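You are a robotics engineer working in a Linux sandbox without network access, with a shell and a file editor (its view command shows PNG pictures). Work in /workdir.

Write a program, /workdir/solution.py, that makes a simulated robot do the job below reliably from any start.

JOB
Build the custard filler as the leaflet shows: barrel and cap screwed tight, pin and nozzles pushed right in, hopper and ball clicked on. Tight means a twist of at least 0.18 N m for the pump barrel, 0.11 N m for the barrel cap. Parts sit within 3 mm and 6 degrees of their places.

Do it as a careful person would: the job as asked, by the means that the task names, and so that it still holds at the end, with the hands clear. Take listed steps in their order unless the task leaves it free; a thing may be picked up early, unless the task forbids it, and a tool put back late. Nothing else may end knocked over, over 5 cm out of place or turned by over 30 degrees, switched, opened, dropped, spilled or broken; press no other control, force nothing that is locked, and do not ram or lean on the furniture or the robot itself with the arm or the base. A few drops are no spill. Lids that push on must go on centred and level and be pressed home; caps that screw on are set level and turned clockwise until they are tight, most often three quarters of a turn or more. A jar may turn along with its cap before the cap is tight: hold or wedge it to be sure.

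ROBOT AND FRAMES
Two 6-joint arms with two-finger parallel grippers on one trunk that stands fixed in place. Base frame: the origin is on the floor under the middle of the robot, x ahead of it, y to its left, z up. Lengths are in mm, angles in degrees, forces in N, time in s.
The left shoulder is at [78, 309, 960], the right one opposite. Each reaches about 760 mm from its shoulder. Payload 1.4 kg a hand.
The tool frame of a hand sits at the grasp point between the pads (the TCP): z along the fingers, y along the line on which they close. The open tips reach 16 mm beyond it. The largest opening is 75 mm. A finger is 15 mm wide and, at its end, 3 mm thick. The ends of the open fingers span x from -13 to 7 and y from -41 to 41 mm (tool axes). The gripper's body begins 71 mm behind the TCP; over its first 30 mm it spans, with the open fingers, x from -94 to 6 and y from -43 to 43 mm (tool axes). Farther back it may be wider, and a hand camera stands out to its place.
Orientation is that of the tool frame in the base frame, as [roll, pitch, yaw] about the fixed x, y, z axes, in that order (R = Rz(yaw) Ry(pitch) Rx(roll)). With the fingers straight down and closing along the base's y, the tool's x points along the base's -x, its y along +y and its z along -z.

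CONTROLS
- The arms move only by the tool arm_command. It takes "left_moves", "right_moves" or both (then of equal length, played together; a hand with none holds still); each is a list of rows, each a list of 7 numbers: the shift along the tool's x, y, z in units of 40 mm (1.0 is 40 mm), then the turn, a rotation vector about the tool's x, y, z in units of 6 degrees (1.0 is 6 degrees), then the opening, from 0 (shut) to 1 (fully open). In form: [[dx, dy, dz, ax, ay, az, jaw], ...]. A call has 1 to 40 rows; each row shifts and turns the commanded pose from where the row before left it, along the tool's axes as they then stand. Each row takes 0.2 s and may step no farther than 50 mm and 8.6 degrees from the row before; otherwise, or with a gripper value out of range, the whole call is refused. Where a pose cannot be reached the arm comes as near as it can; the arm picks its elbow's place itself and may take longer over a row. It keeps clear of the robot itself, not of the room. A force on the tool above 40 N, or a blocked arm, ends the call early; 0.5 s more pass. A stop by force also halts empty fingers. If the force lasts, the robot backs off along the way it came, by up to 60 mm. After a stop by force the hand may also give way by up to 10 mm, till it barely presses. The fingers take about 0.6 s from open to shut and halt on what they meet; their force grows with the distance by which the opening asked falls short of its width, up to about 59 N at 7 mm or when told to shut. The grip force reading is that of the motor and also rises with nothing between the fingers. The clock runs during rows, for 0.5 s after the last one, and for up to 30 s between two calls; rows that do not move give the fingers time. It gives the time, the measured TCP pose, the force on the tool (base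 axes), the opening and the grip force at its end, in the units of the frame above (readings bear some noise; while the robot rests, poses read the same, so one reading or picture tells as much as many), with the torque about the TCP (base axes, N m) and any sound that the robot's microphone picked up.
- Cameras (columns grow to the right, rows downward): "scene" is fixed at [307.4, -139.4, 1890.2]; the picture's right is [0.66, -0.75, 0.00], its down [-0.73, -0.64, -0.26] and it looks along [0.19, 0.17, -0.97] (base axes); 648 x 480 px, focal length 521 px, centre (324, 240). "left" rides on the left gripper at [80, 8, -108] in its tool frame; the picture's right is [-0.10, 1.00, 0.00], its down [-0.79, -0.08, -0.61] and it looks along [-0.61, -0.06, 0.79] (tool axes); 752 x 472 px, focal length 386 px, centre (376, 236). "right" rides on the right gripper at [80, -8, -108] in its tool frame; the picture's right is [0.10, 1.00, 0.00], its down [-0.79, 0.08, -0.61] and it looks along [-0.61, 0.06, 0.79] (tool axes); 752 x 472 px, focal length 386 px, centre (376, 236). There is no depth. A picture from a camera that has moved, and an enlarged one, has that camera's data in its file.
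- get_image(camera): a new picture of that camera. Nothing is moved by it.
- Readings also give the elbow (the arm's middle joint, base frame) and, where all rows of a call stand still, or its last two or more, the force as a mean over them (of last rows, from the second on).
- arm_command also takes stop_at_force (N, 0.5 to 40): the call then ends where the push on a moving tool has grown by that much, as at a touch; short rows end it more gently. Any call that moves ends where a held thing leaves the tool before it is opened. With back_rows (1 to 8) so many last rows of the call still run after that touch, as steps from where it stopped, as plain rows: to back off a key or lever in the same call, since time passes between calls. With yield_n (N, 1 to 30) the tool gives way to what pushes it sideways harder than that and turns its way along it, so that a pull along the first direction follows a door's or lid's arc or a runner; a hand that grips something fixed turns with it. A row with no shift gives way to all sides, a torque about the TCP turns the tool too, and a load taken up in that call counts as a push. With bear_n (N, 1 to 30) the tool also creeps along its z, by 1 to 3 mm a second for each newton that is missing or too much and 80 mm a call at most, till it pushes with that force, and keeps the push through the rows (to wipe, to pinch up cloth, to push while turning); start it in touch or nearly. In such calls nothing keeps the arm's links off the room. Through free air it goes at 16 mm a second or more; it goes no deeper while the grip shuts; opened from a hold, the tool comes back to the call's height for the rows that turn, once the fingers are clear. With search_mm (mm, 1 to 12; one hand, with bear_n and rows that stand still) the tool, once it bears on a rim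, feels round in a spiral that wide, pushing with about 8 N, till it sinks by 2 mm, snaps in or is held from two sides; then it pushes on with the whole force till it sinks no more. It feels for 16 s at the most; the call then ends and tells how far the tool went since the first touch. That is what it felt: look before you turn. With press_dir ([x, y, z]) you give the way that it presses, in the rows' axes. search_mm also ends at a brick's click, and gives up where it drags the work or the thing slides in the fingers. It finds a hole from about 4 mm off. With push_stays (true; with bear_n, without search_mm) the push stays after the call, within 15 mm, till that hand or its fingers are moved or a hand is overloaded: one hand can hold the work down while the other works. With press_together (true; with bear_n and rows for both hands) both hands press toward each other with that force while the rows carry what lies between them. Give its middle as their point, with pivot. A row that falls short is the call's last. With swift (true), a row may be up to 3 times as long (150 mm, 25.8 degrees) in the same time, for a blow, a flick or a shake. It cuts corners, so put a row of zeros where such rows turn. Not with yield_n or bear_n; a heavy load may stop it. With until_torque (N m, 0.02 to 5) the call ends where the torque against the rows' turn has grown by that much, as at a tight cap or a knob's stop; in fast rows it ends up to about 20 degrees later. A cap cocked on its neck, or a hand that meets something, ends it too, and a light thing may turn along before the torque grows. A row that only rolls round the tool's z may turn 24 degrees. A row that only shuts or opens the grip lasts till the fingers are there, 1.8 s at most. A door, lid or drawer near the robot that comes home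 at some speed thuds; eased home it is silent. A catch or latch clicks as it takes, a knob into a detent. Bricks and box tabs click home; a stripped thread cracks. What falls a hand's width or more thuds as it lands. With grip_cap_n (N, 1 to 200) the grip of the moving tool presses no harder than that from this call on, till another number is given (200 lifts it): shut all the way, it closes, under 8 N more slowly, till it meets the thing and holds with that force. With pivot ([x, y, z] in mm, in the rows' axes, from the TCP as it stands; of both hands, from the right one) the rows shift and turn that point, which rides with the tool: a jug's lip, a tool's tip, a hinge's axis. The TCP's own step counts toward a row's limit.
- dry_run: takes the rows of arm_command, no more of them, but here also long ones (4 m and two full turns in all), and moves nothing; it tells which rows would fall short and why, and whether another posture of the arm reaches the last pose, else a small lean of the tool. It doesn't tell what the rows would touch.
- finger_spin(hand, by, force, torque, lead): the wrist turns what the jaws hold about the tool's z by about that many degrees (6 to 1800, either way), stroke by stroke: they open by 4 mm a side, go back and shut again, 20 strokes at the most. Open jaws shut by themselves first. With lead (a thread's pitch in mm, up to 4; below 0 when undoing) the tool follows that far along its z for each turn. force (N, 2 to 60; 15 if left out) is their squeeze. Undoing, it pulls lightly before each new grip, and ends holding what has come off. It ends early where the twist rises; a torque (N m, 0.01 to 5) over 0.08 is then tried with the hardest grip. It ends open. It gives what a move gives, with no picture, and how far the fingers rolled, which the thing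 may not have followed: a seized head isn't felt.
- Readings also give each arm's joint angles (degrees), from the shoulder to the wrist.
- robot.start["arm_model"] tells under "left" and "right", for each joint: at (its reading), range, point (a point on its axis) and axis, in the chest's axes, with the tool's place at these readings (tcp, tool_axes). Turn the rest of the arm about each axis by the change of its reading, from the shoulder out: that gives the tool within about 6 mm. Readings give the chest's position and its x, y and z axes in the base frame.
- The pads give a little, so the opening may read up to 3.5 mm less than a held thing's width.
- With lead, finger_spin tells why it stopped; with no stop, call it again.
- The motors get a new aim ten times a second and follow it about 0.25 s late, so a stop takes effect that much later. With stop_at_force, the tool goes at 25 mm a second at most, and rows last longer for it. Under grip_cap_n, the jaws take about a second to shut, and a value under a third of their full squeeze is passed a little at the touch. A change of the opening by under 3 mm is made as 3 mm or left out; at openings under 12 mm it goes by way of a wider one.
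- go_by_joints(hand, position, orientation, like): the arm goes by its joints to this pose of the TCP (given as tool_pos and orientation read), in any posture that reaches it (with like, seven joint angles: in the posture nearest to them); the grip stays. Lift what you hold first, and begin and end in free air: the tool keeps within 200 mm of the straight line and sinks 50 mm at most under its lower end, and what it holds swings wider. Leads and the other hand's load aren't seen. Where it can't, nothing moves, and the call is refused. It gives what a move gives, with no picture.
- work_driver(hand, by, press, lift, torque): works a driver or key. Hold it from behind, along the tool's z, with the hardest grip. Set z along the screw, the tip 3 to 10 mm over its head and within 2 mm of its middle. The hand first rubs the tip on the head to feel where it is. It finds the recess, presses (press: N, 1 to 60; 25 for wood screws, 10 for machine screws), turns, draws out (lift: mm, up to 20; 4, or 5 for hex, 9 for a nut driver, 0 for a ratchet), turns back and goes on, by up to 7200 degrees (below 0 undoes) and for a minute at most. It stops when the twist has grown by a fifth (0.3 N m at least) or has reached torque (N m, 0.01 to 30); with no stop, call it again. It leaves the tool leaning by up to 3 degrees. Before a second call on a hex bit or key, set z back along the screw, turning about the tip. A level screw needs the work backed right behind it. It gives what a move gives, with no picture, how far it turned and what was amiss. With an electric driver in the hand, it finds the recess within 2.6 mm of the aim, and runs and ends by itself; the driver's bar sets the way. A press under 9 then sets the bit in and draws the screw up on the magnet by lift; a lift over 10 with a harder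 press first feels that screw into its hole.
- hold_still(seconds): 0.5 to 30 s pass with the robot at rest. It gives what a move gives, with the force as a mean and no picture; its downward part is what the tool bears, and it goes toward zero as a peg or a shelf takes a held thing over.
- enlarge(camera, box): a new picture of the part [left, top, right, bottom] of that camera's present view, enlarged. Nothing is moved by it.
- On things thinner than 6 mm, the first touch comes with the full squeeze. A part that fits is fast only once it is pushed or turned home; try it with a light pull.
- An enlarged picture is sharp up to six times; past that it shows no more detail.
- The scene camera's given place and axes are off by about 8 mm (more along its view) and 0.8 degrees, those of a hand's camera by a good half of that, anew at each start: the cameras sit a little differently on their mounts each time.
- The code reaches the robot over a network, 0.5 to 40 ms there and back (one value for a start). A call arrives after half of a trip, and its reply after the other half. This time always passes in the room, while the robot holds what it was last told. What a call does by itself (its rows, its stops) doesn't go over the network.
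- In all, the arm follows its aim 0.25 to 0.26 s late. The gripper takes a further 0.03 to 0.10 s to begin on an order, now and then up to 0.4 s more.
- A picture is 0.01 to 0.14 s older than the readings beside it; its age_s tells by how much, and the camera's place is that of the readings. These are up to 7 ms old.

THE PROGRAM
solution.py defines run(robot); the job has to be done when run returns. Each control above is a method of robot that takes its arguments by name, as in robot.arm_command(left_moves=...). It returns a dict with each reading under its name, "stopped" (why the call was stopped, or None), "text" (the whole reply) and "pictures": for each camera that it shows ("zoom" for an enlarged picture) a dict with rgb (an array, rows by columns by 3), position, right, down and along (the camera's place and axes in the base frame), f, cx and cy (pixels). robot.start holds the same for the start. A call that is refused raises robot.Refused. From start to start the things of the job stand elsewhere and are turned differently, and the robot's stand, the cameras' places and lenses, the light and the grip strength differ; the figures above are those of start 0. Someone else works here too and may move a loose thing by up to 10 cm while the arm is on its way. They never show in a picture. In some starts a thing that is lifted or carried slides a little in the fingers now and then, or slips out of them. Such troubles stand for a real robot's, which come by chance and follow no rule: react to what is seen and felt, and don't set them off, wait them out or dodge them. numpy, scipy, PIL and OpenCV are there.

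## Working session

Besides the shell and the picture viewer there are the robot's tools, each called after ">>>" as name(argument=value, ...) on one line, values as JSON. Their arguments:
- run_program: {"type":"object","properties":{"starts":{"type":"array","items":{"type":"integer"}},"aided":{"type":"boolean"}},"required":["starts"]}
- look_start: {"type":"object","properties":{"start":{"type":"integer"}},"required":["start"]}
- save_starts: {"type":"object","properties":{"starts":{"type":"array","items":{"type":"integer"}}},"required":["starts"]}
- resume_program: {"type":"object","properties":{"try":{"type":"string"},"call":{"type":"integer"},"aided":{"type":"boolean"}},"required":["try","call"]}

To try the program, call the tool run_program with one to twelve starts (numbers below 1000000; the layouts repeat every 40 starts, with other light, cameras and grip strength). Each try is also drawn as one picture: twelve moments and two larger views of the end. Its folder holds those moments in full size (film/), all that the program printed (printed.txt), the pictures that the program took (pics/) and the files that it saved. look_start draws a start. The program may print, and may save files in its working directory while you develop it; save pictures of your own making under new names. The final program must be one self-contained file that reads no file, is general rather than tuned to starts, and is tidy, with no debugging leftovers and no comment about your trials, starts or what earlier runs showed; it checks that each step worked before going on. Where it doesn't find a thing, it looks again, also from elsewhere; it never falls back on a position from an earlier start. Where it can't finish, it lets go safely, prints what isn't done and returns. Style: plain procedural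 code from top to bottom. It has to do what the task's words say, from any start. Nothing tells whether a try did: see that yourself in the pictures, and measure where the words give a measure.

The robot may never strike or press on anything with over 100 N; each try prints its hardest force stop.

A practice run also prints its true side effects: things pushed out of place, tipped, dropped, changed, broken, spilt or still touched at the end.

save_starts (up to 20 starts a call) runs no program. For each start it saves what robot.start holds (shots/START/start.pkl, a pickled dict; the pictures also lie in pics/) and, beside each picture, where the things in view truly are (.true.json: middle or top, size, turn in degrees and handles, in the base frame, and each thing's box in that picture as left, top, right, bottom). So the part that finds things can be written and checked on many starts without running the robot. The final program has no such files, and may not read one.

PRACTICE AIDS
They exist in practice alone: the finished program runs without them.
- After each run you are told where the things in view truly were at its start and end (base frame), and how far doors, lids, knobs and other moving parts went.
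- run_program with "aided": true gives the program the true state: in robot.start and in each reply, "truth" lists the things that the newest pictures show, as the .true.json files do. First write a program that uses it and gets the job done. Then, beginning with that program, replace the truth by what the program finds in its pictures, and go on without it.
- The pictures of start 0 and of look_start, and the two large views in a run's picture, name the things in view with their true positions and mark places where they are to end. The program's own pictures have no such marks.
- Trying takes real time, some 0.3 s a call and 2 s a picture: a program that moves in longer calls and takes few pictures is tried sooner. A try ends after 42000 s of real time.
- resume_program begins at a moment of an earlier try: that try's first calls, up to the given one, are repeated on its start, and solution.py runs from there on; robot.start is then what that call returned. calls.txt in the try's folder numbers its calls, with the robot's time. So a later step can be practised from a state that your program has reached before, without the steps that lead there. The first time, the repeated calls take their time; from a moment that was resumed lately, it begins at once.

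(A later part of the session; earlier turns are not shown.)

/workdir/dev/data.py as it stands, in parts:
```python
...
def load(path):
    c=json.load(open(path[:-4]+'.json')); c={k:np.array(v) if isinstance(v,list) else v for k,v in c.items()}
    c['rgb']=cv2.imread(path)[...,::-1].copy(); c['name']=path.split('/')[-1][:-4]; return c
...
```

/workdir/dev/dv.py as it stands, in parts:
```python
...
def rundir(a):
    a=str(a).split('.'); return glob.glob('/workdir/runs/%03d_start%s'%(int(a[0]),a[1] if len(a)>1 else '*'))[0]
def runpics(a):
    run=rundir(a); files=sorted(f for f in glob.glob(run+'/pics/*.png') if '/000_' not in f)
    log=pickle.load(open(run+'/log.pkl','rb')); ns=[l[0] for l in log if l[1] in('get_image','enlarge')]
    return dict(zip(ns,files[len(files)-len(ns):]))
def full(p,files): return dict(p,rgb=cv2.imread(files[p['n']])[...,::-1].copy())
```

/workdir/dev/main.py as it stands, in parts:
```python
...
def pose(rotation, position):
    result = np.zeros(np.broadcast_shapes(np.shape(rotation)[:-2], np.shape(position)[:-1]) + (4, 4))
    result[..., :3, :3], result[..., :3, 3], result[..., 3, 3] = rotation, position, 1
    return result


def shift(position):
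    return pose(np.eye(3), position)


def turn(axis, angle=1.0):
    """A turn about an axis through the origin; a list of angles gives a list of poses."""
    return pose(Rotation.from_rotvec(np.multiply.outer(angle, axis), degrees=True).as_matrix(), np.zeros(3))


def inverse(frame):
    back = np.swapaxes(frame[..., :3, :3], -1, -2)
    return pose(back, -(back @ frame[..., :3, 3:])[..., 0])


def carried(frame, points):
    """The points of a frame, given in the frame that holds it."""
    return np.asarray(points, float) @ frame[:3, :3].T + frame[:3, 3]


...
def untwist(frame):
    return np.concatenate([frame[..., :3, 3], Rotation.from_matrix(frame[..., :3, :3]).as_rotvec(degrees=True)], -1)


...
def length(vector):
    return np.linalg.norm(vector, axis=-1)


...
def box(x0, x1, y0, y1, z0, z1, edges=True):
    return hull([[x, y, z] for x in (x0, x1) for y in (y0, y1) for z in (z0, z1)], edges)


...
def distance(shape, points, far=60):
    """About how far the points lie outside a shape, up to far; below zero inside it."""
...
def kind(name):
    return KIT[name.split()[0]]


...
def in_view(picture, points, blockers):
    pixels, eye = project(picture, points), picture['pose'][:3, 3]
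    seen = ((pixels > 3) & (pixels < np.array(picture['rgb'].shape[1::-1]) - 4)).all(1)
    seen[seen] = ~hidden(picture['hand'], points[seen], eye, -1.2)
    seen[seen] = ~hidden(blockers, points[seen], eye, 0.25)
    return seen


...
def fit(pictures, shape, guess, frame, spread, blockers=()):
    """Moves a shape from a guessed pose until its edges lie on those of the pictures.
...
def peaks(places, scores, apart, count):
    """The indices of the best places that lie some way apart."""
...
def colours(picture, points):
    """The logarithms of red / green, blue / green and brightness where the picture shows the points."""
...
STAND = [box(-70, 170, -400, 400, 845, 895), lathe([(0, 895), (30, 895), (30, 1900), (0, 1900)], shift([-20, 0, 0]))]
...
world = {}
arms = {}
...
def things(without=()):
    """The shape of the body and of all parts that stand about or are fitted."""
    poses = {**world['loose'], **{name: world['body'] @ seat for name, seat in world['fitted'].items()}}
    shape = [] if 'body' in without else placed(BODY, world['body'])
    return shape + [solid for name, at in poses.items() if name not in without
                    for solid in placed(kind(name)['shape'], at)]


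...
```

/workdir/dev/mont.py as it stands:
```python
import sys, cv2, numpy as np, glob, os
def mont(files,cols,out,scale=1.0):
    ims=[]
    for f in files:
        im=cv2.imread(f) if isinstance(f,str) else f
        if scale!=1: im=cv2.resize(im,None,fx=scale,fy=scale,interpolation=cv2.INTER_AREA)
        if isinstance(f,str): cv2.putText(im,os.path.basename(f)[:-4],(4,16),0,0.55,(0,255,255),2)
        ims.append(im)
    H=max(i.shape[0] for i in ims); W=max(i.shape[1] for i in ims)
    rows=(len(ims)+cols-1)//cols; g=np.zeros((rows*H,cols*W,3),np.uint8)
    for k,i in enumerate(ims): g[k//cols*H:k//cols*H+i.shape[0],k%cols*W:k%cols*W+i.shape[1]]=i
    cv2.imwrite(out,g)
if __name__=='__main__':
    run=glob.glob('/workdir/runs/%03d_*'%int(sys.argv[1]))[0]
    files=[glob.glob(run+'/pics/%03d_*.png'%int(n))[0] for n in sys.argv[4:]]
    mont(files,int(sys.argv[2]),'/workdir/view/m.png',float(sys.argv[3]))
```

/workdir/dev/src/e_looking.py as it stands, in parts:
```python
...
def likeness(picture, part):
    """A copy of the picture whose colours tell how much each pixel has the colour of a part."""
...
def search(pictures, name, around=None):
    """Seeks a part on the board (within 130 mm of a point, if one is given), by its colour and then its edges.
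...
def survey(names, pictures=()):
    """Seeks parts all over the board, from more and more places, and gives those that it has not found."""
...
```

```bash
cd /workdir/dev; cat src/e_looking.py wrap.py show.py dv.py build.py
```

```text
# ---------------------------------------------------------------- looking

BODY_MIDDLE = np.array([0, -20, 60.0])
BODY_INSIDE = filling(BODY, -99, 0, 100)
LOOSE_PARTS = box(-500, 520, -200, 150, 0, 115)


def camera_pose(picture):
    return pose(np.array([picture['right'], picture['down'], picture['along']]).T, picture['position'])


def snap(camera, points=None):
    """A picture from a camera, or an enlarged one that takes in the given points."""
    if points is None:
        picture = robot.get_image(camera=camera)['pictures'][camera]
    else:
        whole = {**world['cameras'][camera], 'pose': eye_of(camera)}
        size = np.array([whole['cx'], whole['cy']])
        pixels = project(whole, points)
        half = size * np.clip((np.ptp(pixels, axis=0) / 2 / size).max(), 0.3, 0.95)
        middle = np.clip((pixels.min(0) + pixels.max(0)) / 2, half, 2 * size - half)
        window = [int(round(edge)) for edge in (*(middle - half), *(middle + half))]
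        picture = robot.enlarge(camera=camera, box=window)['pictures']['zoom']
    picture = dict(picture, pose=eye_of(camera), hand=[])
    if camera in arms:
        picture['hand'] = placed(hand_shape(arms[camera]['gap']), tool_of(camera))
    return picture


def eye_of(camera):
    return tool_of(camera) @ arms[camera]['mount'] if camera in arms else camera_pose(world['cameras'][camera])


def corners(middle, radius):
    return middle + radius * np.vstack([np.eye(3), -np.eye(3)])


def viewpoint(hand, target, away, tilt, swing=0, roll=0):
    """A free pose from which the hand's camera sees a point past the fingers, from that far away or farther."""
    outward = target[:2] - [60, 300 * SIDE[hand]]
    facing = pointing(np.degrees(np.arctan2(outward[1], outward[0])) + swing, tilt) @ turn(Z, roll)
    for more in (0, 40, 80, -40, 130, -80, 190, 260, -120):
        tool = shift(target) @ facing @ shift(-arms[hand]['mount'][:3, 3] - (away + more) * np.array([-0.45, 0, 0.89]))
        joints = joints_for(hand, tool)
        if room_in_joints(joints) > 8 and clearance(hand, [joints], 75, things())[0] > 35:
            return tool
    return None


def find_body():
    """Seeks the body all over the scene camera's picture, by its edges."""
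    picture = snap('scene')
    places = np.array([[x, y, 750.0] for x in range(150, 800, 9) for y in range(-650, 650, 9)])
    places = places[in_view(picture, places, [])]
    tiles, candidates = np.unique(places[:, :2] // 330, axis=0, return_inverse=True)[1], []
    for tile in (places[tiles == k] for k in range(tiles.max() + 1)):
        for yaw in range(0, 360, 8):
            at = shift(tile.mean(0)) @ turn(Z, yaw)
            points, _, normals = visible_edges(picture, placed(BODY[:6], at), [], 9)
            if len(points) > 40:
                pixels = project(picture, tile[:, None] + (points - at[:3, 3]))
                scores = edge_score(picture, pixels, normals, 2) / len(points)
                candidates.append((scores.max(), shift(tile[scores.argmax()]) @ turn(Z, yaw)))
    fits = [fit([picture], BODY, at, at, [6, 6, 12, 0.5, 0.5, 3])
            for _, at in sorted(candidates, key=lambda candidate: -candidate[0])[:10]]
    at = max(fits, key=lambda result: result[1])[0]
    close = snap('scene', corners(carried(at, BODY_MIDDLE), 170))
    at, quality = fit([close], BODY, at, at, [4, 4, 12, 0.6, 0.6, 1.5])
    return shift(at[:3, 3]) @ turn(Z, np.degrees(np.arctan2(at[1, 0], at[0, 0]))), quality


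def calibrate_camera(hand, pictures):
    """Finds where the camera sits on the hand, from the open fingers in its pictures."""
    arm = arms[hand]
    lines = [(np.array(edge[k:k + 2]) + [0, arm['gap'] / 2, 0]) * [1, side, 1]
             for side in (1, -1) for edge in FINGER_EDGES for k in range(len(edge) - 1)]
    shape = [dict(frame=np.eye(4), lines=lines, middle=np.zeros(3), radius=0, opaque=False)]
    pictures = [dict(picture, pose=arm['mount'], hand=[]) for picture in pictures]
    error, quality = fit(pictures, shape, np.eye(4), arm['mount'], [4, 4, 4, 0.4, 0.4, 0.4])
    if quality > 0.35:
        arm['mount'] = inverse(error) @ arm['mount']


def calibrate_joints(views, first_guess):
    """Finds the offsets of the joint readings and the body's pose that explain the hand cameras' views of it."""
    def misfit(numbers):
        body, errors = first_guess @ shift(numbers[12:15]) @ turn(Z, numbers[15]), []
        for hand, joints, seen in views:
            eye = links(hand, joints + numbers[:12].reshape(2, 6)[list(SIDE).index(hand)])[-1] @ arms[hand]['mount']
            errors.extend(untwist(inverse(body @ shift(BODY_MIDDLE)) @ eye @ seen @ shift(BODY_MIDDLE)) * [1, 1, 1, 5, 5, 5])
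        return np.r_[errors, numbers / ([1.5] * 12 + [15, 15, 15, 1.5])]

    numbers = least_squares(misfit, np.zeros(16), loss='soft_l1', f_scale=2).x
    arms['left']['offsets'], arms['right']['offsets'] = numbers[:6], numbers[6:12]
    world['body'] = world['board'] = first_guess @ shift(numbers[12:15]) @ turn(Z, numbers[15])


def nearer_hand(point):
    return min(SIDE, key=lambda hand: length(point[:2] - [60, 300 * SIDE[hand]]))


def calibrate(hand, views, first_guess):
    """Looks at the body and the board from several sides, to correct the hand's camera and joint readings."""
    pictures, known = [], 0
    for x, *view in ((0, 400, 15), (0, 270, 45, 0, -20), (0, 290, 35, 30), (0, 290, 35, -30, 15), (-220, 380, 10),
                     (-370, 340, 20, 15), (-340, 340, 20, -20), (220, 380, 10), (370, 340, 20, -15), (340, 340, 20, 20)):
        target = carried(world['body'], BODY_MIDDLE if x == 0 else [x, 10, 20])
        tool = viewpoint(hand, target, *view) if x == 0 or nearer_hand(target) == hand else None
        if tool is None:
            continue
        travel(hand, tool)
        settle(hand, tool)
        pictures.append(dict(snap(hand), joints=arms[hand]['joints']))
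        if in_view(pictures[-1], carried(world['body'], BODY_INSIDE), []).mean() < 0.4:
            continue
        seen, middle = world['body'], world['body'] @ shift(BODY_MIDDLE)
        for spread in ([6, 6, 6, 1, 1, 1] if known else [16, 16, 16, 2.5, 2.5, 2.5], [3, 3, 3, 0.7, 0.7, 0.7]):
            seen, quality = fit(pictures[-1:], BODY, seen, middle, spread)
        if quality > 0.45:
            known += 1
            views.append((hand, arms[hand]['joints'], inverse(pictures[-1]['pose']) @ seen))
            calibrate_joints(views, first_guess)
    if known < 2:
        raise Trouble('the %s camera does not find the body' % hand)
    calibrate_camera(hand, pictures)
    calibrate_joints(views, first_guess)
    return pictures


def likeness(picture, part):
    """A copy of the picture whose colours tell how much each pixel has the colour of a part."""
    wood = carried(world['board'], np.mgrid[-440:450:12, -170:120:12, 0:1].reshape(3, -1).T)
    wood = wood[in_view(picture, wood, things())]
    if len(wood) < 10:
        return None
    colour = np.median(colours(picture, wood), 0) + part['colour']
    tolerance = 0.3 * np.abs(part['colour']) + [0.07, 0.05, 0.45]
    return dict(picture, colours=np.exp(-0.5 * (((picture['colours'] - colour) / tolerance) ** 2).sum(2)))


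def search(pictures, name, around=None):
    """Seeks a part on the board (within 130 mm of a point, if one is given), by its colour and then its edges.

    Gives its pose and how well that fits, or None and 0.
    """
    part, others = kind(name), things([name])
    round_part = part['axis'] is Z
    facings = pose(world['board'][:3, :3], np.zeros(3)) @ turn(Z, np.arange(0, 360, 360 if round_part else 12))
    middle = part['middle'] * (Z if round_part else 1)
    places = carried(world['board'], np.mgrid[-520:540:4, -240:180:4, 0:1].reshape(3, -1).T + Z * (part['rest'] + middle[2]))
    places = places if around is None else places[length(places - around) < 130]
    places = places[distance(others, places) > 8]
    views = [(picture, like) for picture in pictures for like in [likeness(picture, part)] if like]

    def contrast(like, facing, at):
        return sum(sign * colours(like, at[..., None, :] + carried(facing, part[key] - middle)).mean(-1)
                   for sign, key in ((1, 'inside'), (-1, 'around')))

    scores, counts = np.zeros((len(facings), len(places))), np.full(len(places), 0.3)
    for picture, like in views:
        seen = in_view(picture, places, others)
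        counts += seen
        seen &= colours(dict(like, colours=cv2.dilate(like['colours'], np.ones((45, 45)))), places) > 0.4
        scores[:, seen] += [contrast(like, facing, places[seen]) for facing in facings]
    best = None, 0
    for k in peaks(places, scores.max(0) / counts, 20, 6):
        for facing in facings[list({scores[:, k].argmax(), scores[:, k].argmax() - len(facings) // 2})]:
            at, worths = shift(places[k]) @ facing @ shift(-middle), []
            if distance(others, carried(at, part['inside'])).min() < -1:
                continue
            shares = [in_view(picture, carried(at, part['skin']), others).mean() for picture, _ in views]
            order = np.argsort([length(picture['pose'][:3, 3] - places[k]) for picture, _ in views])
            for picture, like in [views[i] for i in order if shares[i] > max(0.6, max(shares) - 0.15)][:3]:
                wide = 3 if worths else 4 + 0.15 * length(part['skin'] - middle).max()
                spread = [wide, wide, 1.5, 0, 0, 0 if round_part else wide / 2]
                at, quality = fit([picture], part['shape'], at, at @ shift(middle), spread, others)
                worths.append(quality + 0.5 * contrast(like, pose(at[:3, :3], np.zeros(3)), carried(at, middle)))
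            best = max(best, (at, (sum(worths) + 0.1) / (len(worths) + 0.25)), key=lambda result: result[1])
    return best


def survey(names, pictures=()):
    """Seeks parts all over the board, from more and more places, and gives those that it has not found."""
    pictures, missing = list(pictures), list(names)
    for name in names:
        world['loose'].pop(name, None)
    world['unseen'] = placed([LOOSE_PARTS], world['board'])
    for spots, view in (((), ()), ((-380, -170, 170, 380), (380, 12, 0)), ((400, 200, 0, -200, -400), (300, 25, 25)),
                        ((-400, -200, 0, 200, 400), (300, 25, -25))):
        for x in spots:
            target = carried(world['board'], [x, -10, 10])
            tool = viewpoint(nearer_hand(target), target, *view)
            if tool is not None:
                travel(nearer_hand(target), tool)
                pictures.append(snap(nearer_hand(target)))
        for name in list(missing) if pictures else ():
            at, worth = search(pictures, name)
            if worth > 0.55:
                world['loose'][name] = at
                missing.remove(name)
        if not missing:
            break
    world['unseen'] = []
    return missing


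def get_ready():
    """Finds the body, calibrates both arms on it, and finds the parts."""
    world.update(cameras=robot.start['pictures'], loose={}, fitted={}, unseen=[])
    for hand in SIDE:
        arms[hand] = dict(offsets=np.zeros(6), lag=np.array([FRICTION_LAG] * 2), jaw=75, held=None, home=True)
    note(robot.start)
    for hand, arm in arms.items():
        arm['mount'] = inverse(tool_of(hand)) @ camera_pose(world['cameras'][hand])
    for swing in (0, -50, 45):
        for hand in SIDE:
            set_aim(hand, HOME + [swing, 0, 0, 0, 0, 0])
        at, quality = find_body()
        if quality > 0.42:
            break
    else:
        raise Trouble('the filler body is not to be seen')
    for hand in SIDE if swing else ():
        set_aim(hand, HOME)
    world.update(body=at, board=at, unseen=placed([LOOSE_PARTS], at))
    views = []
    pictures = {hand: calibrate(hand, views, at) for hand in SIDE}
    for hand, arm in arms.items():
        for picture in pictures[hand]:
            tool = links(hand, picture['joints'] + arm['offsets'])[-1]
            picture.update(pose=tool @ arm['mount'], hand=placed(hand_shape(75), tool))
    pairs = ('ring', 'cone', 'nozzle')
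    survey([name + number for name in KIT for number in ((' 1', ' 2') if name in pairs else ('',))],
           pictures['left'] + pictures['right'])


"""dev wrapper: logs calls, draws fits, saves state for resuming"""
import os, sys, pickle, time, traceback, glob, json
import numpy as np, cv2
import main as m, dv
class Rob:
    def __init__(s,robot,n=0): s.r=robot; s.start=robot.start; s.Refused=robot.Refused; s.n=n; s.t=robot.start.get('time',0); s.log=[]; s.truth=robot.start.get('truth')
    def __getattr__(s,name):
        def f(**k):
            r=getattr(s.r,name)(**k)
            if name!='dry_run': s.n+=1
            s.t=r.get('time',s.t)
            if r.get('truth'): s.truth=r['truth']
            if r.get('stopped'): log('STOPPED',r['stopped'])
            for l in r.get('text','').split('\n'):
                if any(w in l for w in ('sound','hear','click','thud','crack')): log('SOUND',l)
            for p in r.get('pictures',{}).values(): p['n']=s.n
            s.log.append((s.n,name,k,{a:b for a,b in r.items() if a!='pictures'}))
            return r
        return f
T0=time.time()
def log(*a):
    with open('dev.txt','a') as f: print('[%d %.0fs r%.0f]'%(m.robot.n,m.robot.t,time.time()-T0),*a,file=f)
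def name_of(shape):
    return 'body' if shape is m.BODY else next((k for k,v in m.KIT.items() if v['shape'] is shape),'other')
def pretty(T): return m.untwist(T).round(1)
FITS=[]; quiet=[0]
def hook():
    fit=m.fit
    def fit2(pictures,shape,guess,frame,spread,blockers=()):
        at,q=fit(pictures,shape,guess,frame,spread,blockers)
        if not quiet[0]:
            log('  fit',name_of(shape),[p.get('n') for p in pictures],'q %.2f'%q,'d',m.untwist(m.inverse(frame)@at@m.inverse(guess)@frame).round(1))
            FITS.append(([{k:v for k,v in p.items() if k in('n','f','cx','cy','pose','hand')} for p in pictures],name_of(shape),shape,guess,frame,spread,blockers,at,q))
        return at,q
    m.fit=fit2
    for fn in ('search','find_body'):
        def w(f,fn):
            def g(*a,**k):
                quiet[0]+=1
                try: r=f(*a,**k)
                finally: quiet[0]-=1
                log(' ',fn,a[1:2],'%.2f'%r[1],None if r[0] is None else pretty(m.inverse(m.world.get('board',np.eye(4)))@r[0]))
                if a and r[0] is not None and r[1]>0.5: FITS.append(([{k:v for k,v in p.items() if k in('n','f','cx','cy','pose','hand')} for p in a[0]],a[1],m.kind(a[1])['shape'],r[0],r[0],None,m.things([a[1]]),r[0],r[1]))
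                return r
            return g
        setattr(m,fn,w(getattr(m,fn),fn))
    m.log=log
def save(tag):
    w={k:v for k,v in m.world.items() if k!='cameras'}; w['cameras']={c:{a:b for a,b in p.items() if a!='rgb'} for c,p in m.world['cameras'].items()}
    pickle.dump((w,m.arms),open('state_%d.pkl'%m.robot.n,'wb')); log('STATE',tag)
def begin(robot,resume=None):
    m.robot=Rob(robot,resume[1] if resume else 0); hook()
    if resume:
        w,a=pickle.load(open(glob.glob('/workdir/runs/%03d_*/state_%d.pkl'%resume)[0],'rb')); m.world.update(w); m.arms.update(a)
def end():
    pickle.dump(FITS,open('fits.pkl','wb')); pickle.dump(m.robot.log,open('log.pkl','wb'))
def guarded(f):
    try: f()
    except Exception: log(traceback.format_exc()); print(traceback.format_exc()[-600:])
    finally: end()
"""show.py RUN COLS SCALE n1 n2 ... : pictures with the fits drawn"""
from dv import *
import sys,glob,pickle,os
run=rundir(sys.argv[1])
F=pickle.load(open(run+'/fits.pkl','rb')); ims=[]
files=sorted(f for f in glob.glob(run+'/pics/*.png') if '/000_' not in f)
log=pickle.load(open(run+'/log.pkl','rb')); ns=[l[0] for l in log if l[1] in('get_image','enlarge')]
files=dict(zip(ns,files[len(files)-len(ns):]))
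for a in sys.argv[4:]:
    n=int(a.rstrip('r')); im=cv2.imread(files[n]); last={}
    for pics,name,shape,guess,frame,spread,bl,at,q in F:
        for p in pics:
            if p['n']==n and name!='other': last[name,tuple((at[:3,3]/25).round())]=(dict(p,rgb=im[...,::-1].copy()),shape,at,bl)
    if not a.endswith('r'):
        for p,shape,at,bl in last.values(): im=draw(p,[(shape,at)],bl,im)
    if im.shape[1]==752: im=im[::-1,::-1].copy()
    cv2.putText(im,str(n),(4,20),0,0.7,(0,255,255),2); ims.append(im)
mont(ims,int(sys.argv[2]),'/workdir/view/m.png',float(sys.argv[3]))
"""dev helpers on top of main"""
import cv2, numpy as np, main as m
from mont import mont
np.set_printoptions(precision=2,suppress=True,linewidth=200)
def draw(pic,items,blockers=(),im=None):
    im=np.ascontiguousarray(pic['rgb'][...,::-1]).copy() if im is None else im
    for shape,T in items:
        P,u,n=m.visible_edges(pic,m.placed(shape,T),list(blockers),5)
        if not len(P): continue
        d,w=m.match(pic,u,n,1.0)
        for p,ww in zip(u,w): cv2.circle(im,(int(p[0]*16),int(p[1]*16)),14,(0,255,0) if ww>0.5 else (0,0,255),-1,cv2.LINE_AA,4)
    return im
import glob, pickle
def rundir(a):
    a=str(a).split('.'); return glob.glob('/workdir/runs/%03d_start%s'%(int(a[0]),a[1] if len(a)>1 else '*'))[0]
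def runpics(a):
    run=rundir(a); files=sorted(f for f in glob.glob(run+'/pics/*.png') if '/000_' not in f)
    log=pickle.load(open(run+'/log.pkl','rb')); ns=[l[0] for l in log if l[1] in('get_image','enlarge')]
    return dict(zip(ns,files[len(files)-len(ns):]))
def full(p,files): return dict(p,rgb=cv2.imread(files[p['n']])[...,::-1].copy())
import glob
open('/workdir/dev/main.py','w').write(''.join(open(f).read() for f in sorted(glob.glob('/workdir/dev/src/*.py'))))
```

```bash
cd /workdir; ls view start0/pics; cat runs/009_start0/dev.txt | tail -40; cat runs/009_start0/printed.txt | head -50
```

```text
start0/pics:
000_left.json
000_left.png
000_right.json
000_right.png
000_scene.json
000_scene.png

view:
leaf.png
m.png
m0.png
m1.png
[24 36s r39]   fit body [24] q 0.56 d [ 0.   0.  -0.1  0.  -0.  -0. ]
[32 44s r47]   fit body [32] q 0.61 d [ 0.1 -3.3 -2.9 -0.3 -0.   0.6]
[32 44s r47]   fit body [32] q 0.60 d [ 0.   0.1 -0.2  0.  -0.   0. ]
[32 44s r47]   fit other [8, 12, 16, 20, 24, 28, 32] q 0.79 d [ 0.8 -2.1  0.3  0.1  0.3 -0.3]
[37 54s r56]   fit body [37] q 0.65 d [-17.4   9.9  12.5   1.8   2.4  -0.9]
[37 54s r56]   fit body [37] q 0.65 d [-0.   0.1 -0.   0.   0.   0. ]
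[41 60s r62]   fit body [41] q 0.64 d [-0.5 -3.9  1.9  0.2  0.1 -0. ]
[41 60s r62]   fit body [41] q 0.64 d [-0.6  0.7 -0.3  0.1  0.1  0.1]
[45 65s r66]   fit body [45] q 0.66 d [-1.6 -2.9  0.6 -0.6 -0.2  0.1]
[45 65s r66]   fit body [45] q 0.66 d [-0.  0. -0. -0. -0.  0.]
[49 71s r72]   fit body [49] q 0.65 d [ 4.  -0.2  0.6 -0.5 -0.1 -0.2]
[49 71s r72]   fit body [49] q 0.65 d [-0.   0.  -0.  -0.1  0.   0. ]
[53 76s r77]   fit body [53] q 0.63 d [ 1.   0.7 -4.6  0.6  0.1  0.2]
[53 76s r77]   fit body [53] q 0.64 d [-0.2  0.2 -0.3  0.1  0.1  0. ]
[61 86s r86]   fit body [61] q 0.65 d [ 1.2 -1.6 -3.9  0.  -0.1  0.1]
[61 86s r86]   fit body [61] q 0.65 d [-0.2  0.1 -0.1 -0.  -0.   0. ]
[61 86s r87]   fit other [37, 41, 45, 49, 53, 57, 61] q 0.80 d [-1.7  3.2 -0.6 -0.1 -0.1  0.1]
[61 86s r89]   search ('hopper',) 0.80 [-385.1   69.1    1.7    0.     0.     0. ]
[61 86s r90]   search ('lid',) 0.79 [-236.6   70.2   -2.     0.     0.     0. ]
[61 86s r98]   search ('tray',) 0.79 [226.5  88.6  -1.7   0.    0.    0.5]
[61 86s r108]   search ('handle',) 0.74 [315.1  93.   16.9   0.    0.    0.4]
[61 86s r109]   search ('cap',) 0.87 [-308.3  -42.6   -0.9    0.     0.     0. ]
[61 86s r110]   search ('ball',) 0.81 [343.    5.6  -1.6   0.    0.    0. ]
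[61 86s r110]   search ('ring 1',) 0.81 [-318.9 -130.5    8.7    0.     0.     0. ]
[61 86s r111]   search ('ring 2',) 0.73 [-325.4 -128.8    4.7    0.     0.     0. ]
[61 86s r112]   search ('collar',) 0.84 [267.1   4.   -0.2   0.    0.    0. ]
[61 86s r113]   search ('cone 1',) 0.88 [-183.5 -130.6    1.4    0.     0.     0. ]
[61 86s r113]   search ('cone 2',) 0.85 [-184.1 -130.5    0.9    0.     0.     0. ]
[61 86s r115]   search ('pin',) 0.68 [ 355.2 -104.8   20.4    0.     0.    -0.6]
[61 86s r124]   search ('nozzle 1',) 0.77 [277.2 -78.2  19.8   0.    0.    1.3]
[61 86s r133]   search ('nozzle 2',) 0.75 [206.9 -78.5  19.3   0.    0.    0.4]
[61 86s r134]   search ('piston',) 0.83 [-217.8  -42.7   -0.4    0.     0.     0. ]
[61 86s r135]   search ('spring',) 0.69 [195.3   7.4  -3.8   0.    0.    0. ]
[61 86s r136]   search ('barrel',) 0.67 [-400.8  -39.7   -4.2    0.     0.     0. ]
[61 86s r136] STATE ready
[61 86s r136] left [-0.23  0.41 -0.63  0.84 -1.86 -0.19] [  78.74    7.88 -109.4 ] [[0.31 0.55 0.58 0.6  0.34 0.47]
 [0.27 1.06 0.8  0.6  0.4  0.45]]
[61 86s r136] right [-1.04  0.25  0.02  2.6   0.5  -1.25] [  81.22   -5.91 -105.82] [[0.25 0.43 0.87 0.6  0.3  0.38]
 [0.27 1.07 0.8  0.59 0.4  0.45]]
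[61 86s r136] [508.47  31.94 852.08]
```

View /workdir/start0/pics/000_scene.png

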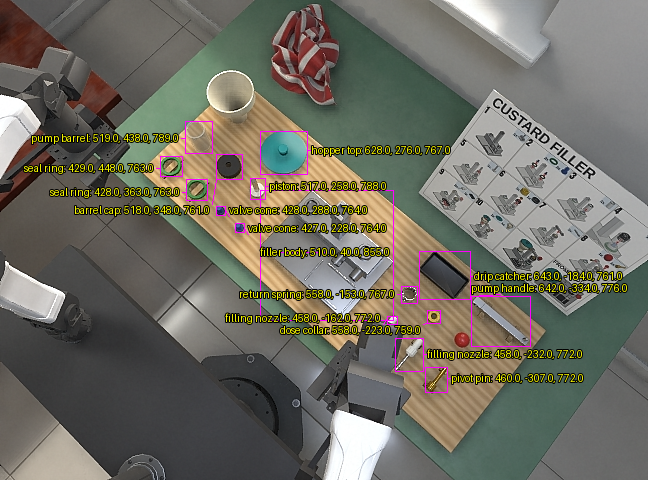

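View /workdir/view/leaf.png

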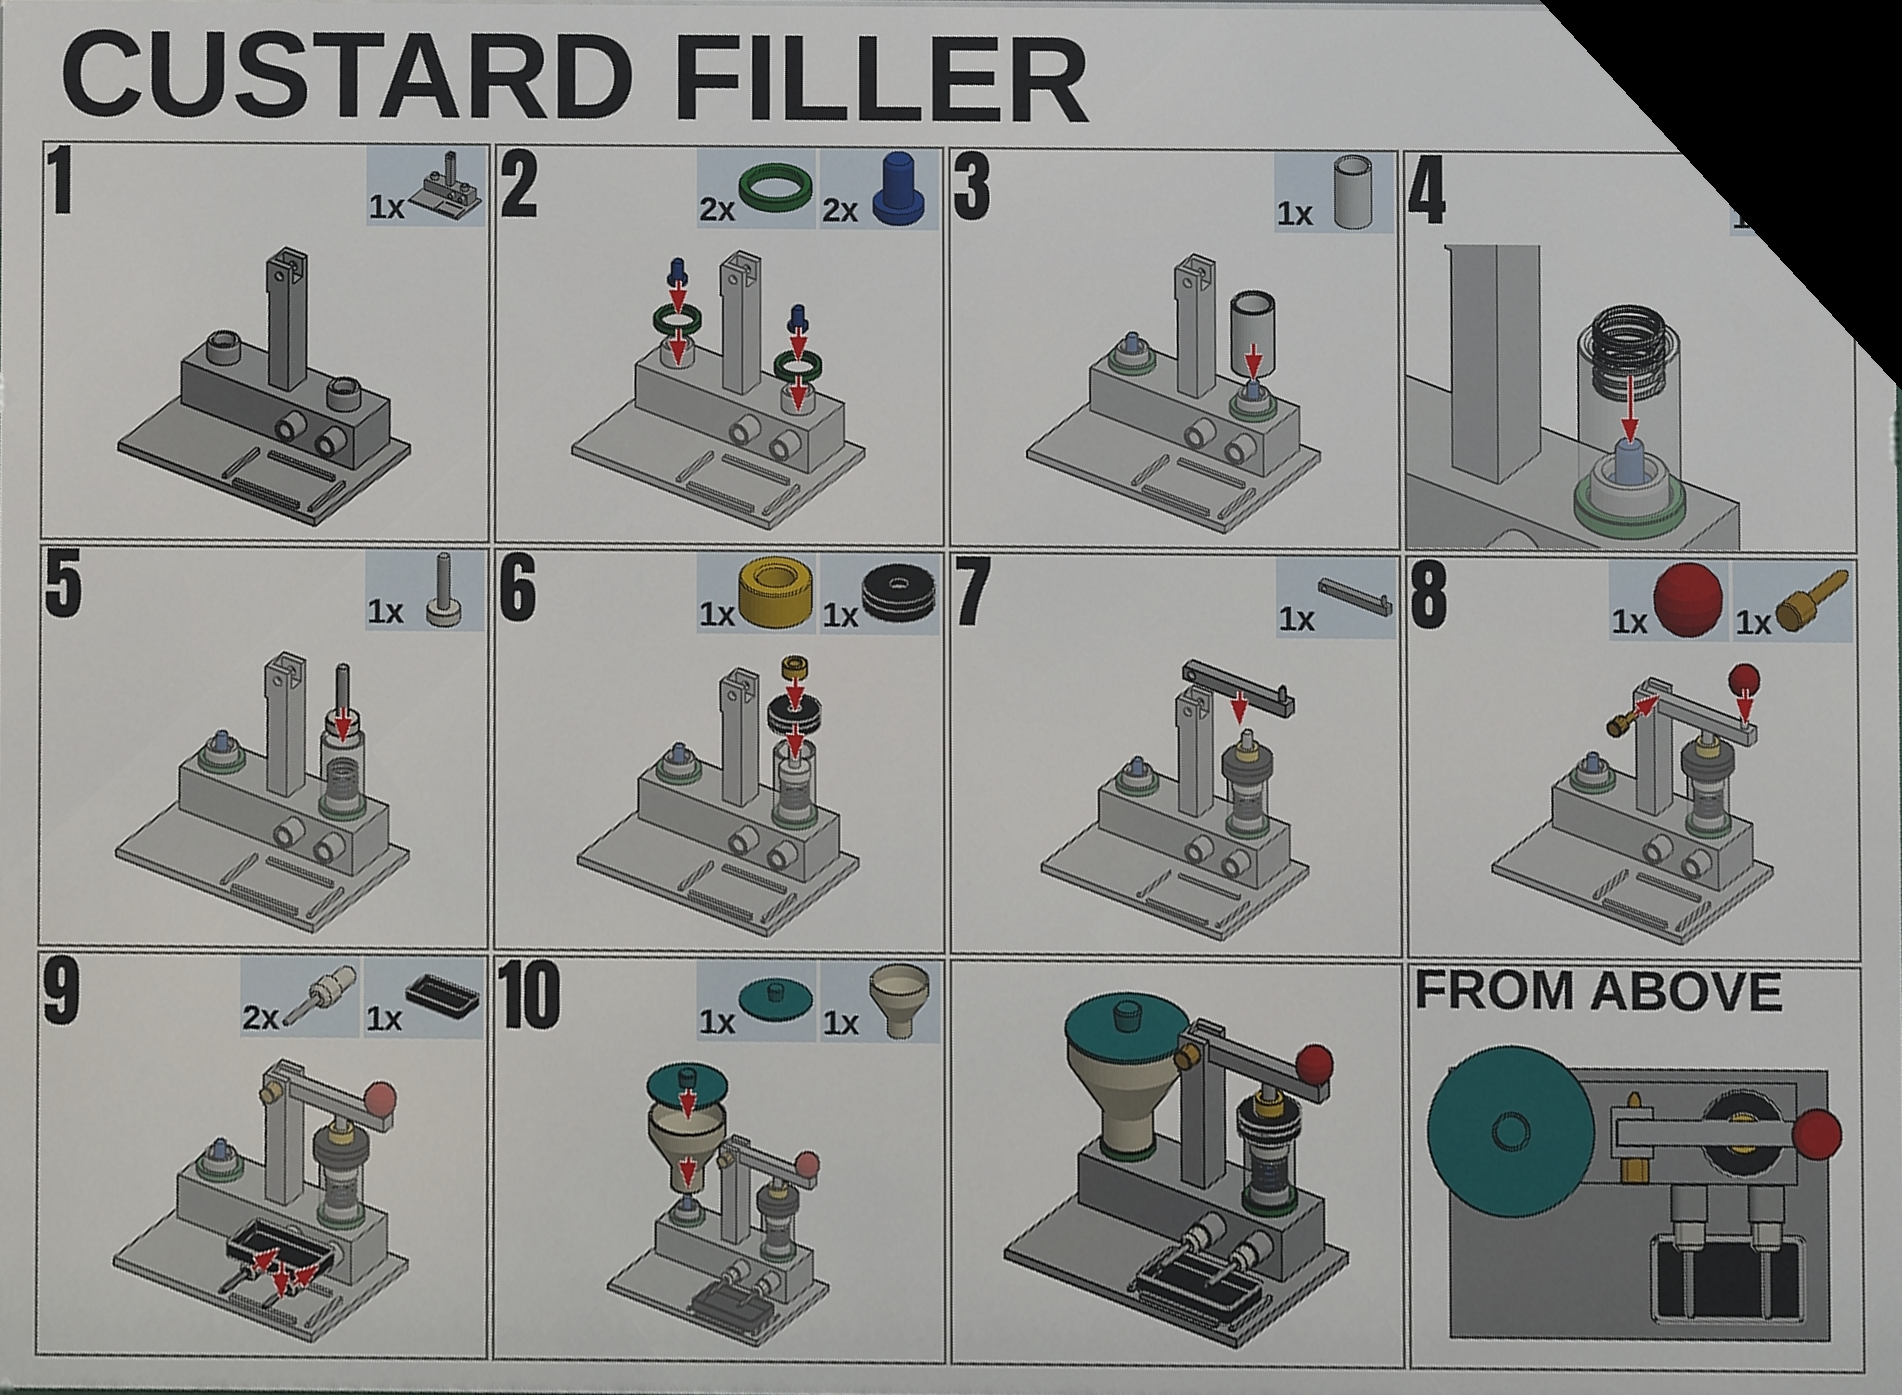

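```bash
cd /workdir/dev; grep -n "STATE\|fit body" ../runs/009_start0/dev.txt | awk '{print $1,$2}' | uniq | tr '\n' ' '; python3 show.py 9.0 2 1 12r 28r 41r 61r; cat ../shots/0/pics/000_scene.true.json | head -c 3000
```

```text
2:[8 13s 3:[8 13s 4:[12 18s 5:[12 18s 6:[16 23s 7:[16 23s 8:[20 30s 9:[20 30s 10:[24 36s 11:[24 36s 12:[32 44s 13:[32 44s 15:[37 54s 16:[37 54s 17:[41 60s 18:[41 60s 19:[45 65s 20:[45 65s 21:[49 71s 22:[49 71s 23:[53 76s 24:[53 76s 25:[61 86s 26:[61 86s 45:[61 86s {"time_s": 0.0, "things": [{"name": "filler body", "centre": [510.0, 40.0, 855.0], "size": [245.0, 170.0, 206.0], "yaw": -91.0, "tilt": 0, "foot_top_z": [752.0, 958.0], "box": [260, 190, 393, 320]}, {"name": "valve cone", "centre": [428.0, 288.0, 764.0], "size": [20.0, 20.0, 25.0], "yaw": -91.0, "tilt": 0, "foot_top_z": [752.0, 777.0], "box": [216, 206, 225, 215]}, {"name": "seal ring", "centre": [429.0, 448.0, 763.0], "size": [48.0, 48.0, 8.0], "yaw": -91.0, "tilt": 0, "foot_top_z": [759.0, 767.0], "box": [160, 156, 182, 176]}, {"name": "valve cone", "centre": [427.0, 228.0, 764.0], "size": [20.0, 20.0, 25.0], "yaw": -91.0, "tilt": 0, "foot_top_z": [752.0, 777.0], "box": [235, 223, 244, 232]}, {"name": "seal ring", "centre": [428.0, 363.0, 763.0], "size": [48.0, 48.0, 8.0], "yaw": -91.0, "tilt": 0, "foot_top_z": [759.0, 767.0], "box": [186, 179, 207, 200]}, {"name": "return spring", "centre": [558.0, -153.0, 767.0], "size": [32.0, 32.0, 30.0], "yaw": -91.0, "tilt": 0, "foot_top_z": [752.0, 782.0], "box": [401, 286, 417, 303]}, {"name": "piston", "centre": [517.0, 258.0, 788.0], "size": [34.0, 34.0, 73.0], "yaw": -91.0, "tilt": 0, "foot_top_z": [752.0, 825.0], "box": [250, 178, 265, 199]}, {"name": "dose collar", "centre": [558.0, -223.0, 759.0], "size": [26.0, 26.0, 14.0], "yaw": -91.0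, "tilt": 0, "foot_top_z": [752.0, 766.0], "box": [427, 310, 440, 323]}, {"name": "pump handle", "centre": [642.0, -334.0, 776.0], "size": [139.0, 16.0, 32.0], "yaw": -91.0, "tilt": 0, "foot_top_z": [760.0, 792.0], "box": [471, 296, 530, 346]}, {"name": "pivot pin", "centre": [460.0, -307.0, 772.0], "size": [18.0, 18.0, 58.0], "yaw": -91.0, "tilt": 90, "foot_top_z": [763.0, 781.0], "box": [425, 367, 447, 392]}, {"name": "drip catcher", "centre": [643.0, -184.0, 761.0], "size": [100.0, 56.0, 18.0], "yaw": -91.0, "tilt": 0, "foot_top_z": [752.0, 770.0], "box": [419, 251, 470, 299]}, {"name": "filling nozzle", "centre": [458.0, -162.0, 772.0], "size": [20.0, 20.0, 84.0], "yaw": -91.0, "tilt": 90, "foot_top_z": [762.0, 782.0], "box": [387, 316, 397, 324]}, {"name": "filling nozzle", "centre": [458.0, -232.0, 772.0], "size": [20.0, 20.0, 84.0], "yaw": -91.0, "tilt": 90, "foot_top_z": [762.0, 782.0], "box": [395, 338, 423, 371]}, {"name": "hopper top", "centre": [628.0, 276.0, 767.0], "size": [108.0, 108.0, 30.0], "yaw": -91.0, "tilt": 0, "foot_top_z": [752.0, 782.0], "box": [260, 131, 307, 174]}, {"name": "pump barrel", "centre": [519.0, 438.0, 789.0], "size": [44.0, 44.0, 75.0], "yaw": -91.0, "tilt": 0, "foot_top_z": [752.0, 827.0], "box": [185, 121, 212, 153]}, {"name": "barrel cap", "centre": [518.0, 348.0, 761.0], "size": [56.0, 56.0, 18.0], "yaw": -91.0, "tilt": 0, "foot_top_z": [752.0, 770.0], "box": [216, 154, 242, 179]}]}
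```

View /workdir/view/m.png

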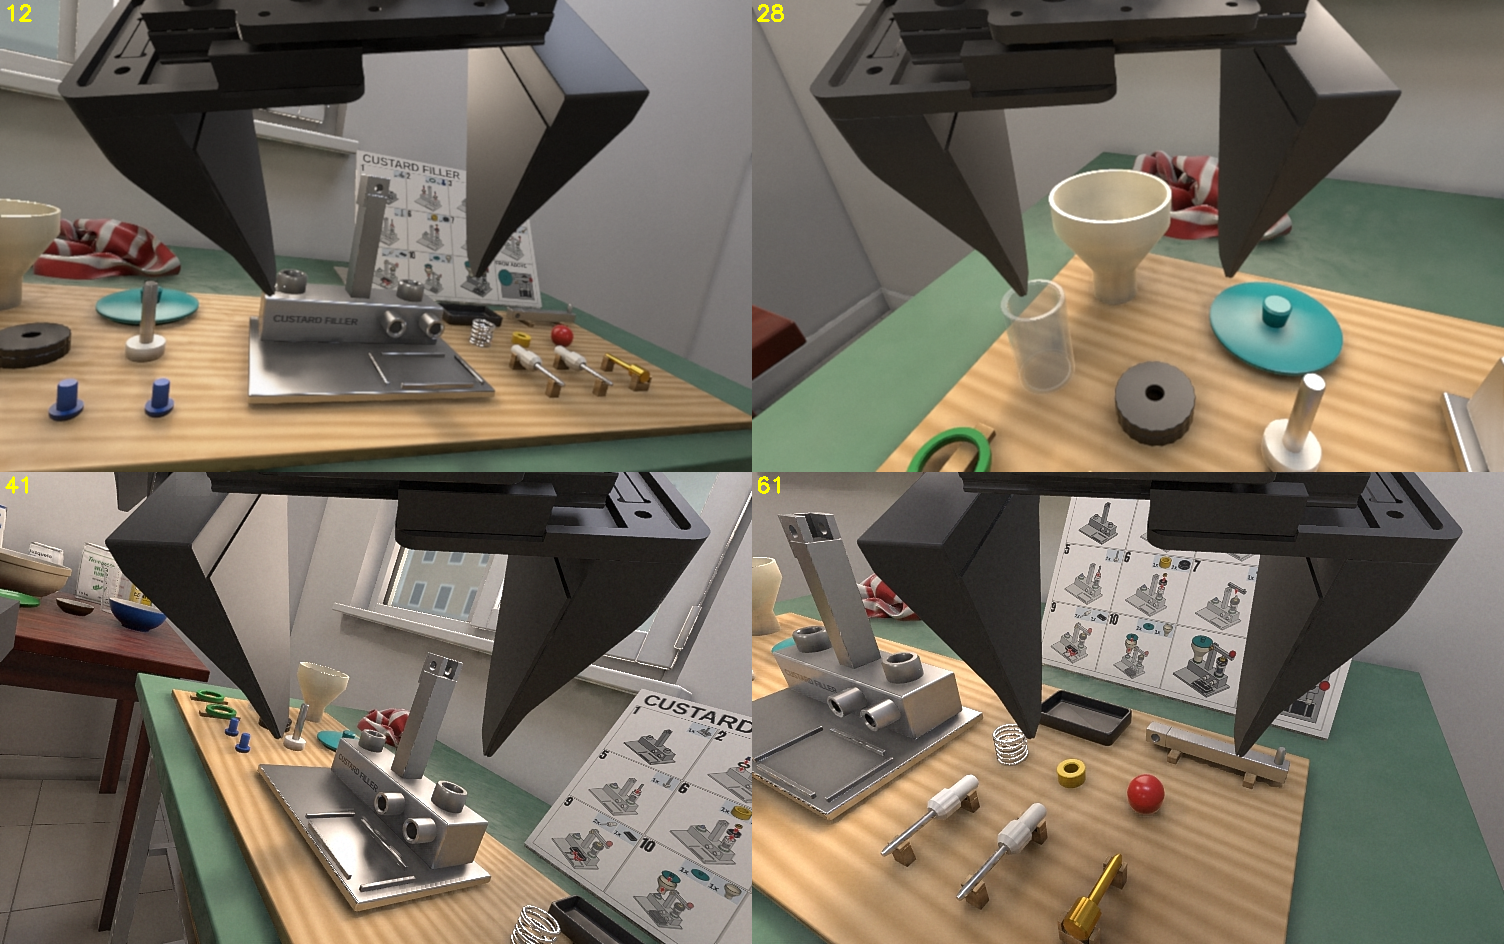

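```bash
cd /workdir/dev; python3 - <<'E'
import re
s=open('src/e_looking.py').read()
a=s.index('def search(');b=s.index('def survey(')
new='''def search(pictures, name, around=None, step=12):
    """Seeks a part by its colour and then its edges: on the board, or anywhere within 130 mm of a point.

    step is the angle between the turns that are tried. Gives the pose and how well it fits, or None and 0.
    """
    part, others = kind(name), things([name]) + STAND
    round_part = part['axis'] is Z
    facings = pose(world['board'][:3, :3], np.zeros(3)) @ turn(Z, np.arange(0, 360, 360 if round_part else step))
    middle = part['middle'] * (Z if round_part else 1)
    places = np.mgrid[-560:580:4, -290:200:4, 1:2].reshape(3, -1).T - Z
    inland = -distance([BOARD], places - 50 * Z)
    places = carried(world['board'], places + np.outer(part['rest'] + middle[2] - 12 * (inland < 0), Z))
    places = places[inland > 15 if around is None else length(places - around) < 130]
    places = places[distance(others, places) > 8]
    views = [(picture, like) for picture in pictures for like in [likeness(picture, part)] if like]

    def contrast(like, facing, at):
        return sum(sign * colours(like, at[..., None, :] + carried(facing, part[key] - middle)).mean(-1)
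                   for sign, key in ((1, 'inside'), (-1, 'around')))

    scores, counts = np.zeros((len(facings), len(places))), np.full(len(places), 0.3)
    for picture, like in views:
        seen = in_view(picture, places, others)
        counts += seen
        seen &= colours(dict(like, colours=cv2.dilate(like['colours'], np.ones((25, 25)))), places) > 0.4
        scores[:, seen] += [contrast(like, facing, places[seen]) for facing in facings]
    best = None, 0
    for k in peaks(places, scores.max(0) / counts, 20, 6):
        for facing in facings[list({scores[:, k].argmax(), scores[:, k].argmax() - len(facings) // 2})]:
            at, worths = shift(places[k]) @ facing @ shift(-middle), []
            shares = [in_view(picture, carried(at, part['skin']), others).mean() for picture, _ in views]
            order = np.argsort([length(picture['pose'][:3, 3] - places[k]) for picture, _ in views])
            for picture, like in [views[i] for i in order if shares[i] > max(0.6, max(shares) - 0.15)][:3]:
                wide = 3 if worths else 4 + 0.15 * length(part['skin'] - middle).max()
                spread = [wide, wide, 1.5, 0, 0, 0 if round_part else wide / 2]
                at, quality = fit([picture], part['shape'], at, at @ shift(middle), spread, others)
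                worths.append(quality + 0.5 * contrast(like, pose(at[:3, :3], np.zeros(3)), carried(at, middle)))
            if distance(others, carried(at, part['skin'])).min() > -1:
                best = max(best, (at, (sum(worths) + 0.1) / (len(worths) + 0.25)), key=lambda result: result[1])
    return best


'''
s=s[:a]+new+s[b:]
s=s.replace("LOOSE_PARTS = box(-500, 520, -200, 150, 0, 115)","BOARD = box(-455, 475, -185, 140, -100, 0)\nLOOSE_PARTS = box(-500, 520, -200, 150, 0, 115)")
s=s.replace("at, worth = search(pictures, name)\n","at, worth = search(pictures, name, step=12 if spots else 90)\n")
s=s.replace("wood = wood[in_view(picture, wood, things())]","wood = wood[in_view(picture, wood, things() + STAND)]")
open('src/e_looking.py','w').write(s)
E
python3 build.py
cat > ts.py <<'E'
from dv import *
import sys,time
L=pickle.load(open('layout.pkl','rb'))
for r in sys.argv[1:]:
    run=rundir(r); F=pickle.load(open(run+'/fits.pkl','rb')); files=runpics(r)
    w,a=pickle.load(open(sorted(glob.glob(run+'/state_*'))[0],'rb')); m.world.update(w); m.arms.update(a)
    pics=[full(p,files) for p in next(f for f in F if f[1]=='hopper')[0]]
    m.world['loose']={}
    for name in [n+k for n in m.KIT for k in ((' 1',' 2') if n in('ring','cone','nozzle') else ('',))]:
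        t=time.time(); at,q=m.search(pics,name,step=90)
        if q>0.55: m.world['loose'][name]=at
        print(r,name,'%.2f'%q,None if at is None else m.untwist(m.inverse(m.world['board'])@at).round(0)[[0,1,2,5]],'%.1fs'%(time.time()-t))
E
python3 ts.py 9.0 9.4; python3 -c "
import pickle;L=pickle.load(open('layout.pkl','rb'));print(type(L),list(L)[:20])"
```

```text
9.0 hopper 0.80 [-385.   69.    2.    0.] 1.4s
9.0 lid 0.79 [-237.   70.   -2.    0.] 1.0s
9.0 tray 0.79 [227.  89.  -1.   0.] 2.2s
9.0 handle 0.74 [315.  93.  17.   0.] 2.0s
9.0 cap 0.87 [-308.  -43.   -1.    0.] 0.8s
9.0 ball 0.81 [343.   6.  -2.   0.] 0.7s
9.0 ring 1 0.81 [-323. -130.    7.    0.] 0.7s
9.0 ring 2 0.72 [-406. -130.    7.    0.] 0.6s
9.0 collar 0.84 [267.   5.  -1.   0.] 0.7s
9.0 cone 1 0.88 [-183. -131.    2.    0.] 0.7s
9.0 cone 2 0.85 [-244. -130.    1.    0.] 0.7s
9.0 pin 0.68 [ 355. -105.   20.   -0.] 1.1s
9.0 nozzle 1 0.76 [277. -78.  20.   1.] 1.8s
9.0 nozzle 2 0.73 [205. -73.  21.  -0.] 1.6s
9.0 piston 0.82 [-218.  -43.   -0.    0.] 1.1s
9.0 spring 0.70 [195.   7.  -4.   0.] 1.0s
9.0 barrel 0.67 [-401.  -40.   -4.    0.] 1.3s
9.4 hopper 0.79 [-387.   66.    2.   -0.] 1.0s
9.4 lid 0.79 [-235.   68.    2.   -0.] 0.9s
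9.4 tray 0.80 [225.  88.   2.  -0.] 1.9s
9.4 handle 0.62 [ 443.   98.   13. -179.] 1.5s
9.4 cap 0.86 [-308.  -41.    3.   -0.] 0.7s
9.4 ball 0.84 [342.   8.  -2.  -0.] 0.6s
9.4 ring 1 0.93 [-324. -131.    9.   -0.] 0.6s
9.4 ring 2 0.89 [-407. -131.    6.   -0.] 0.6s
9.4 collar 0.86 [266.   6.  -1.  -0.] 0.5s
9.4 cone 1 0.93 [-248. -131.    1.   -0.] 0.6s
9.4 cone 2 0.90 [-187. -131.    1.   -0.] 0.6s
9.4 pin 0.72 [ 352. -104.   19.    0.] 0.9s
9.4 nozzle 1 0.76 [276. -76.  20.   1.] 1.4s
9.4 nozzle 2 0.59 [206. -78.  19.  -0.] 1.3s
9.4 piston 0.81 [-216.  -39.    1.   -0.] 0.8s
9.4 spring 0.77 [193.  12.  -4.  -0.] 0.8s
9.4 barrel 0.70 [-402.  -39.   -0.   -0.] 0.9s
<class 'dict'> ['ring 1', 'ring 2', 'cone 1', 'cone 2', 'barrel', 'spring', 'piston', 'cap', 'collar', 'handle', 'pin', 'nozzle 1', 'nozzle 2', 'ball', 'tray', 'hopper', 'lid']
```

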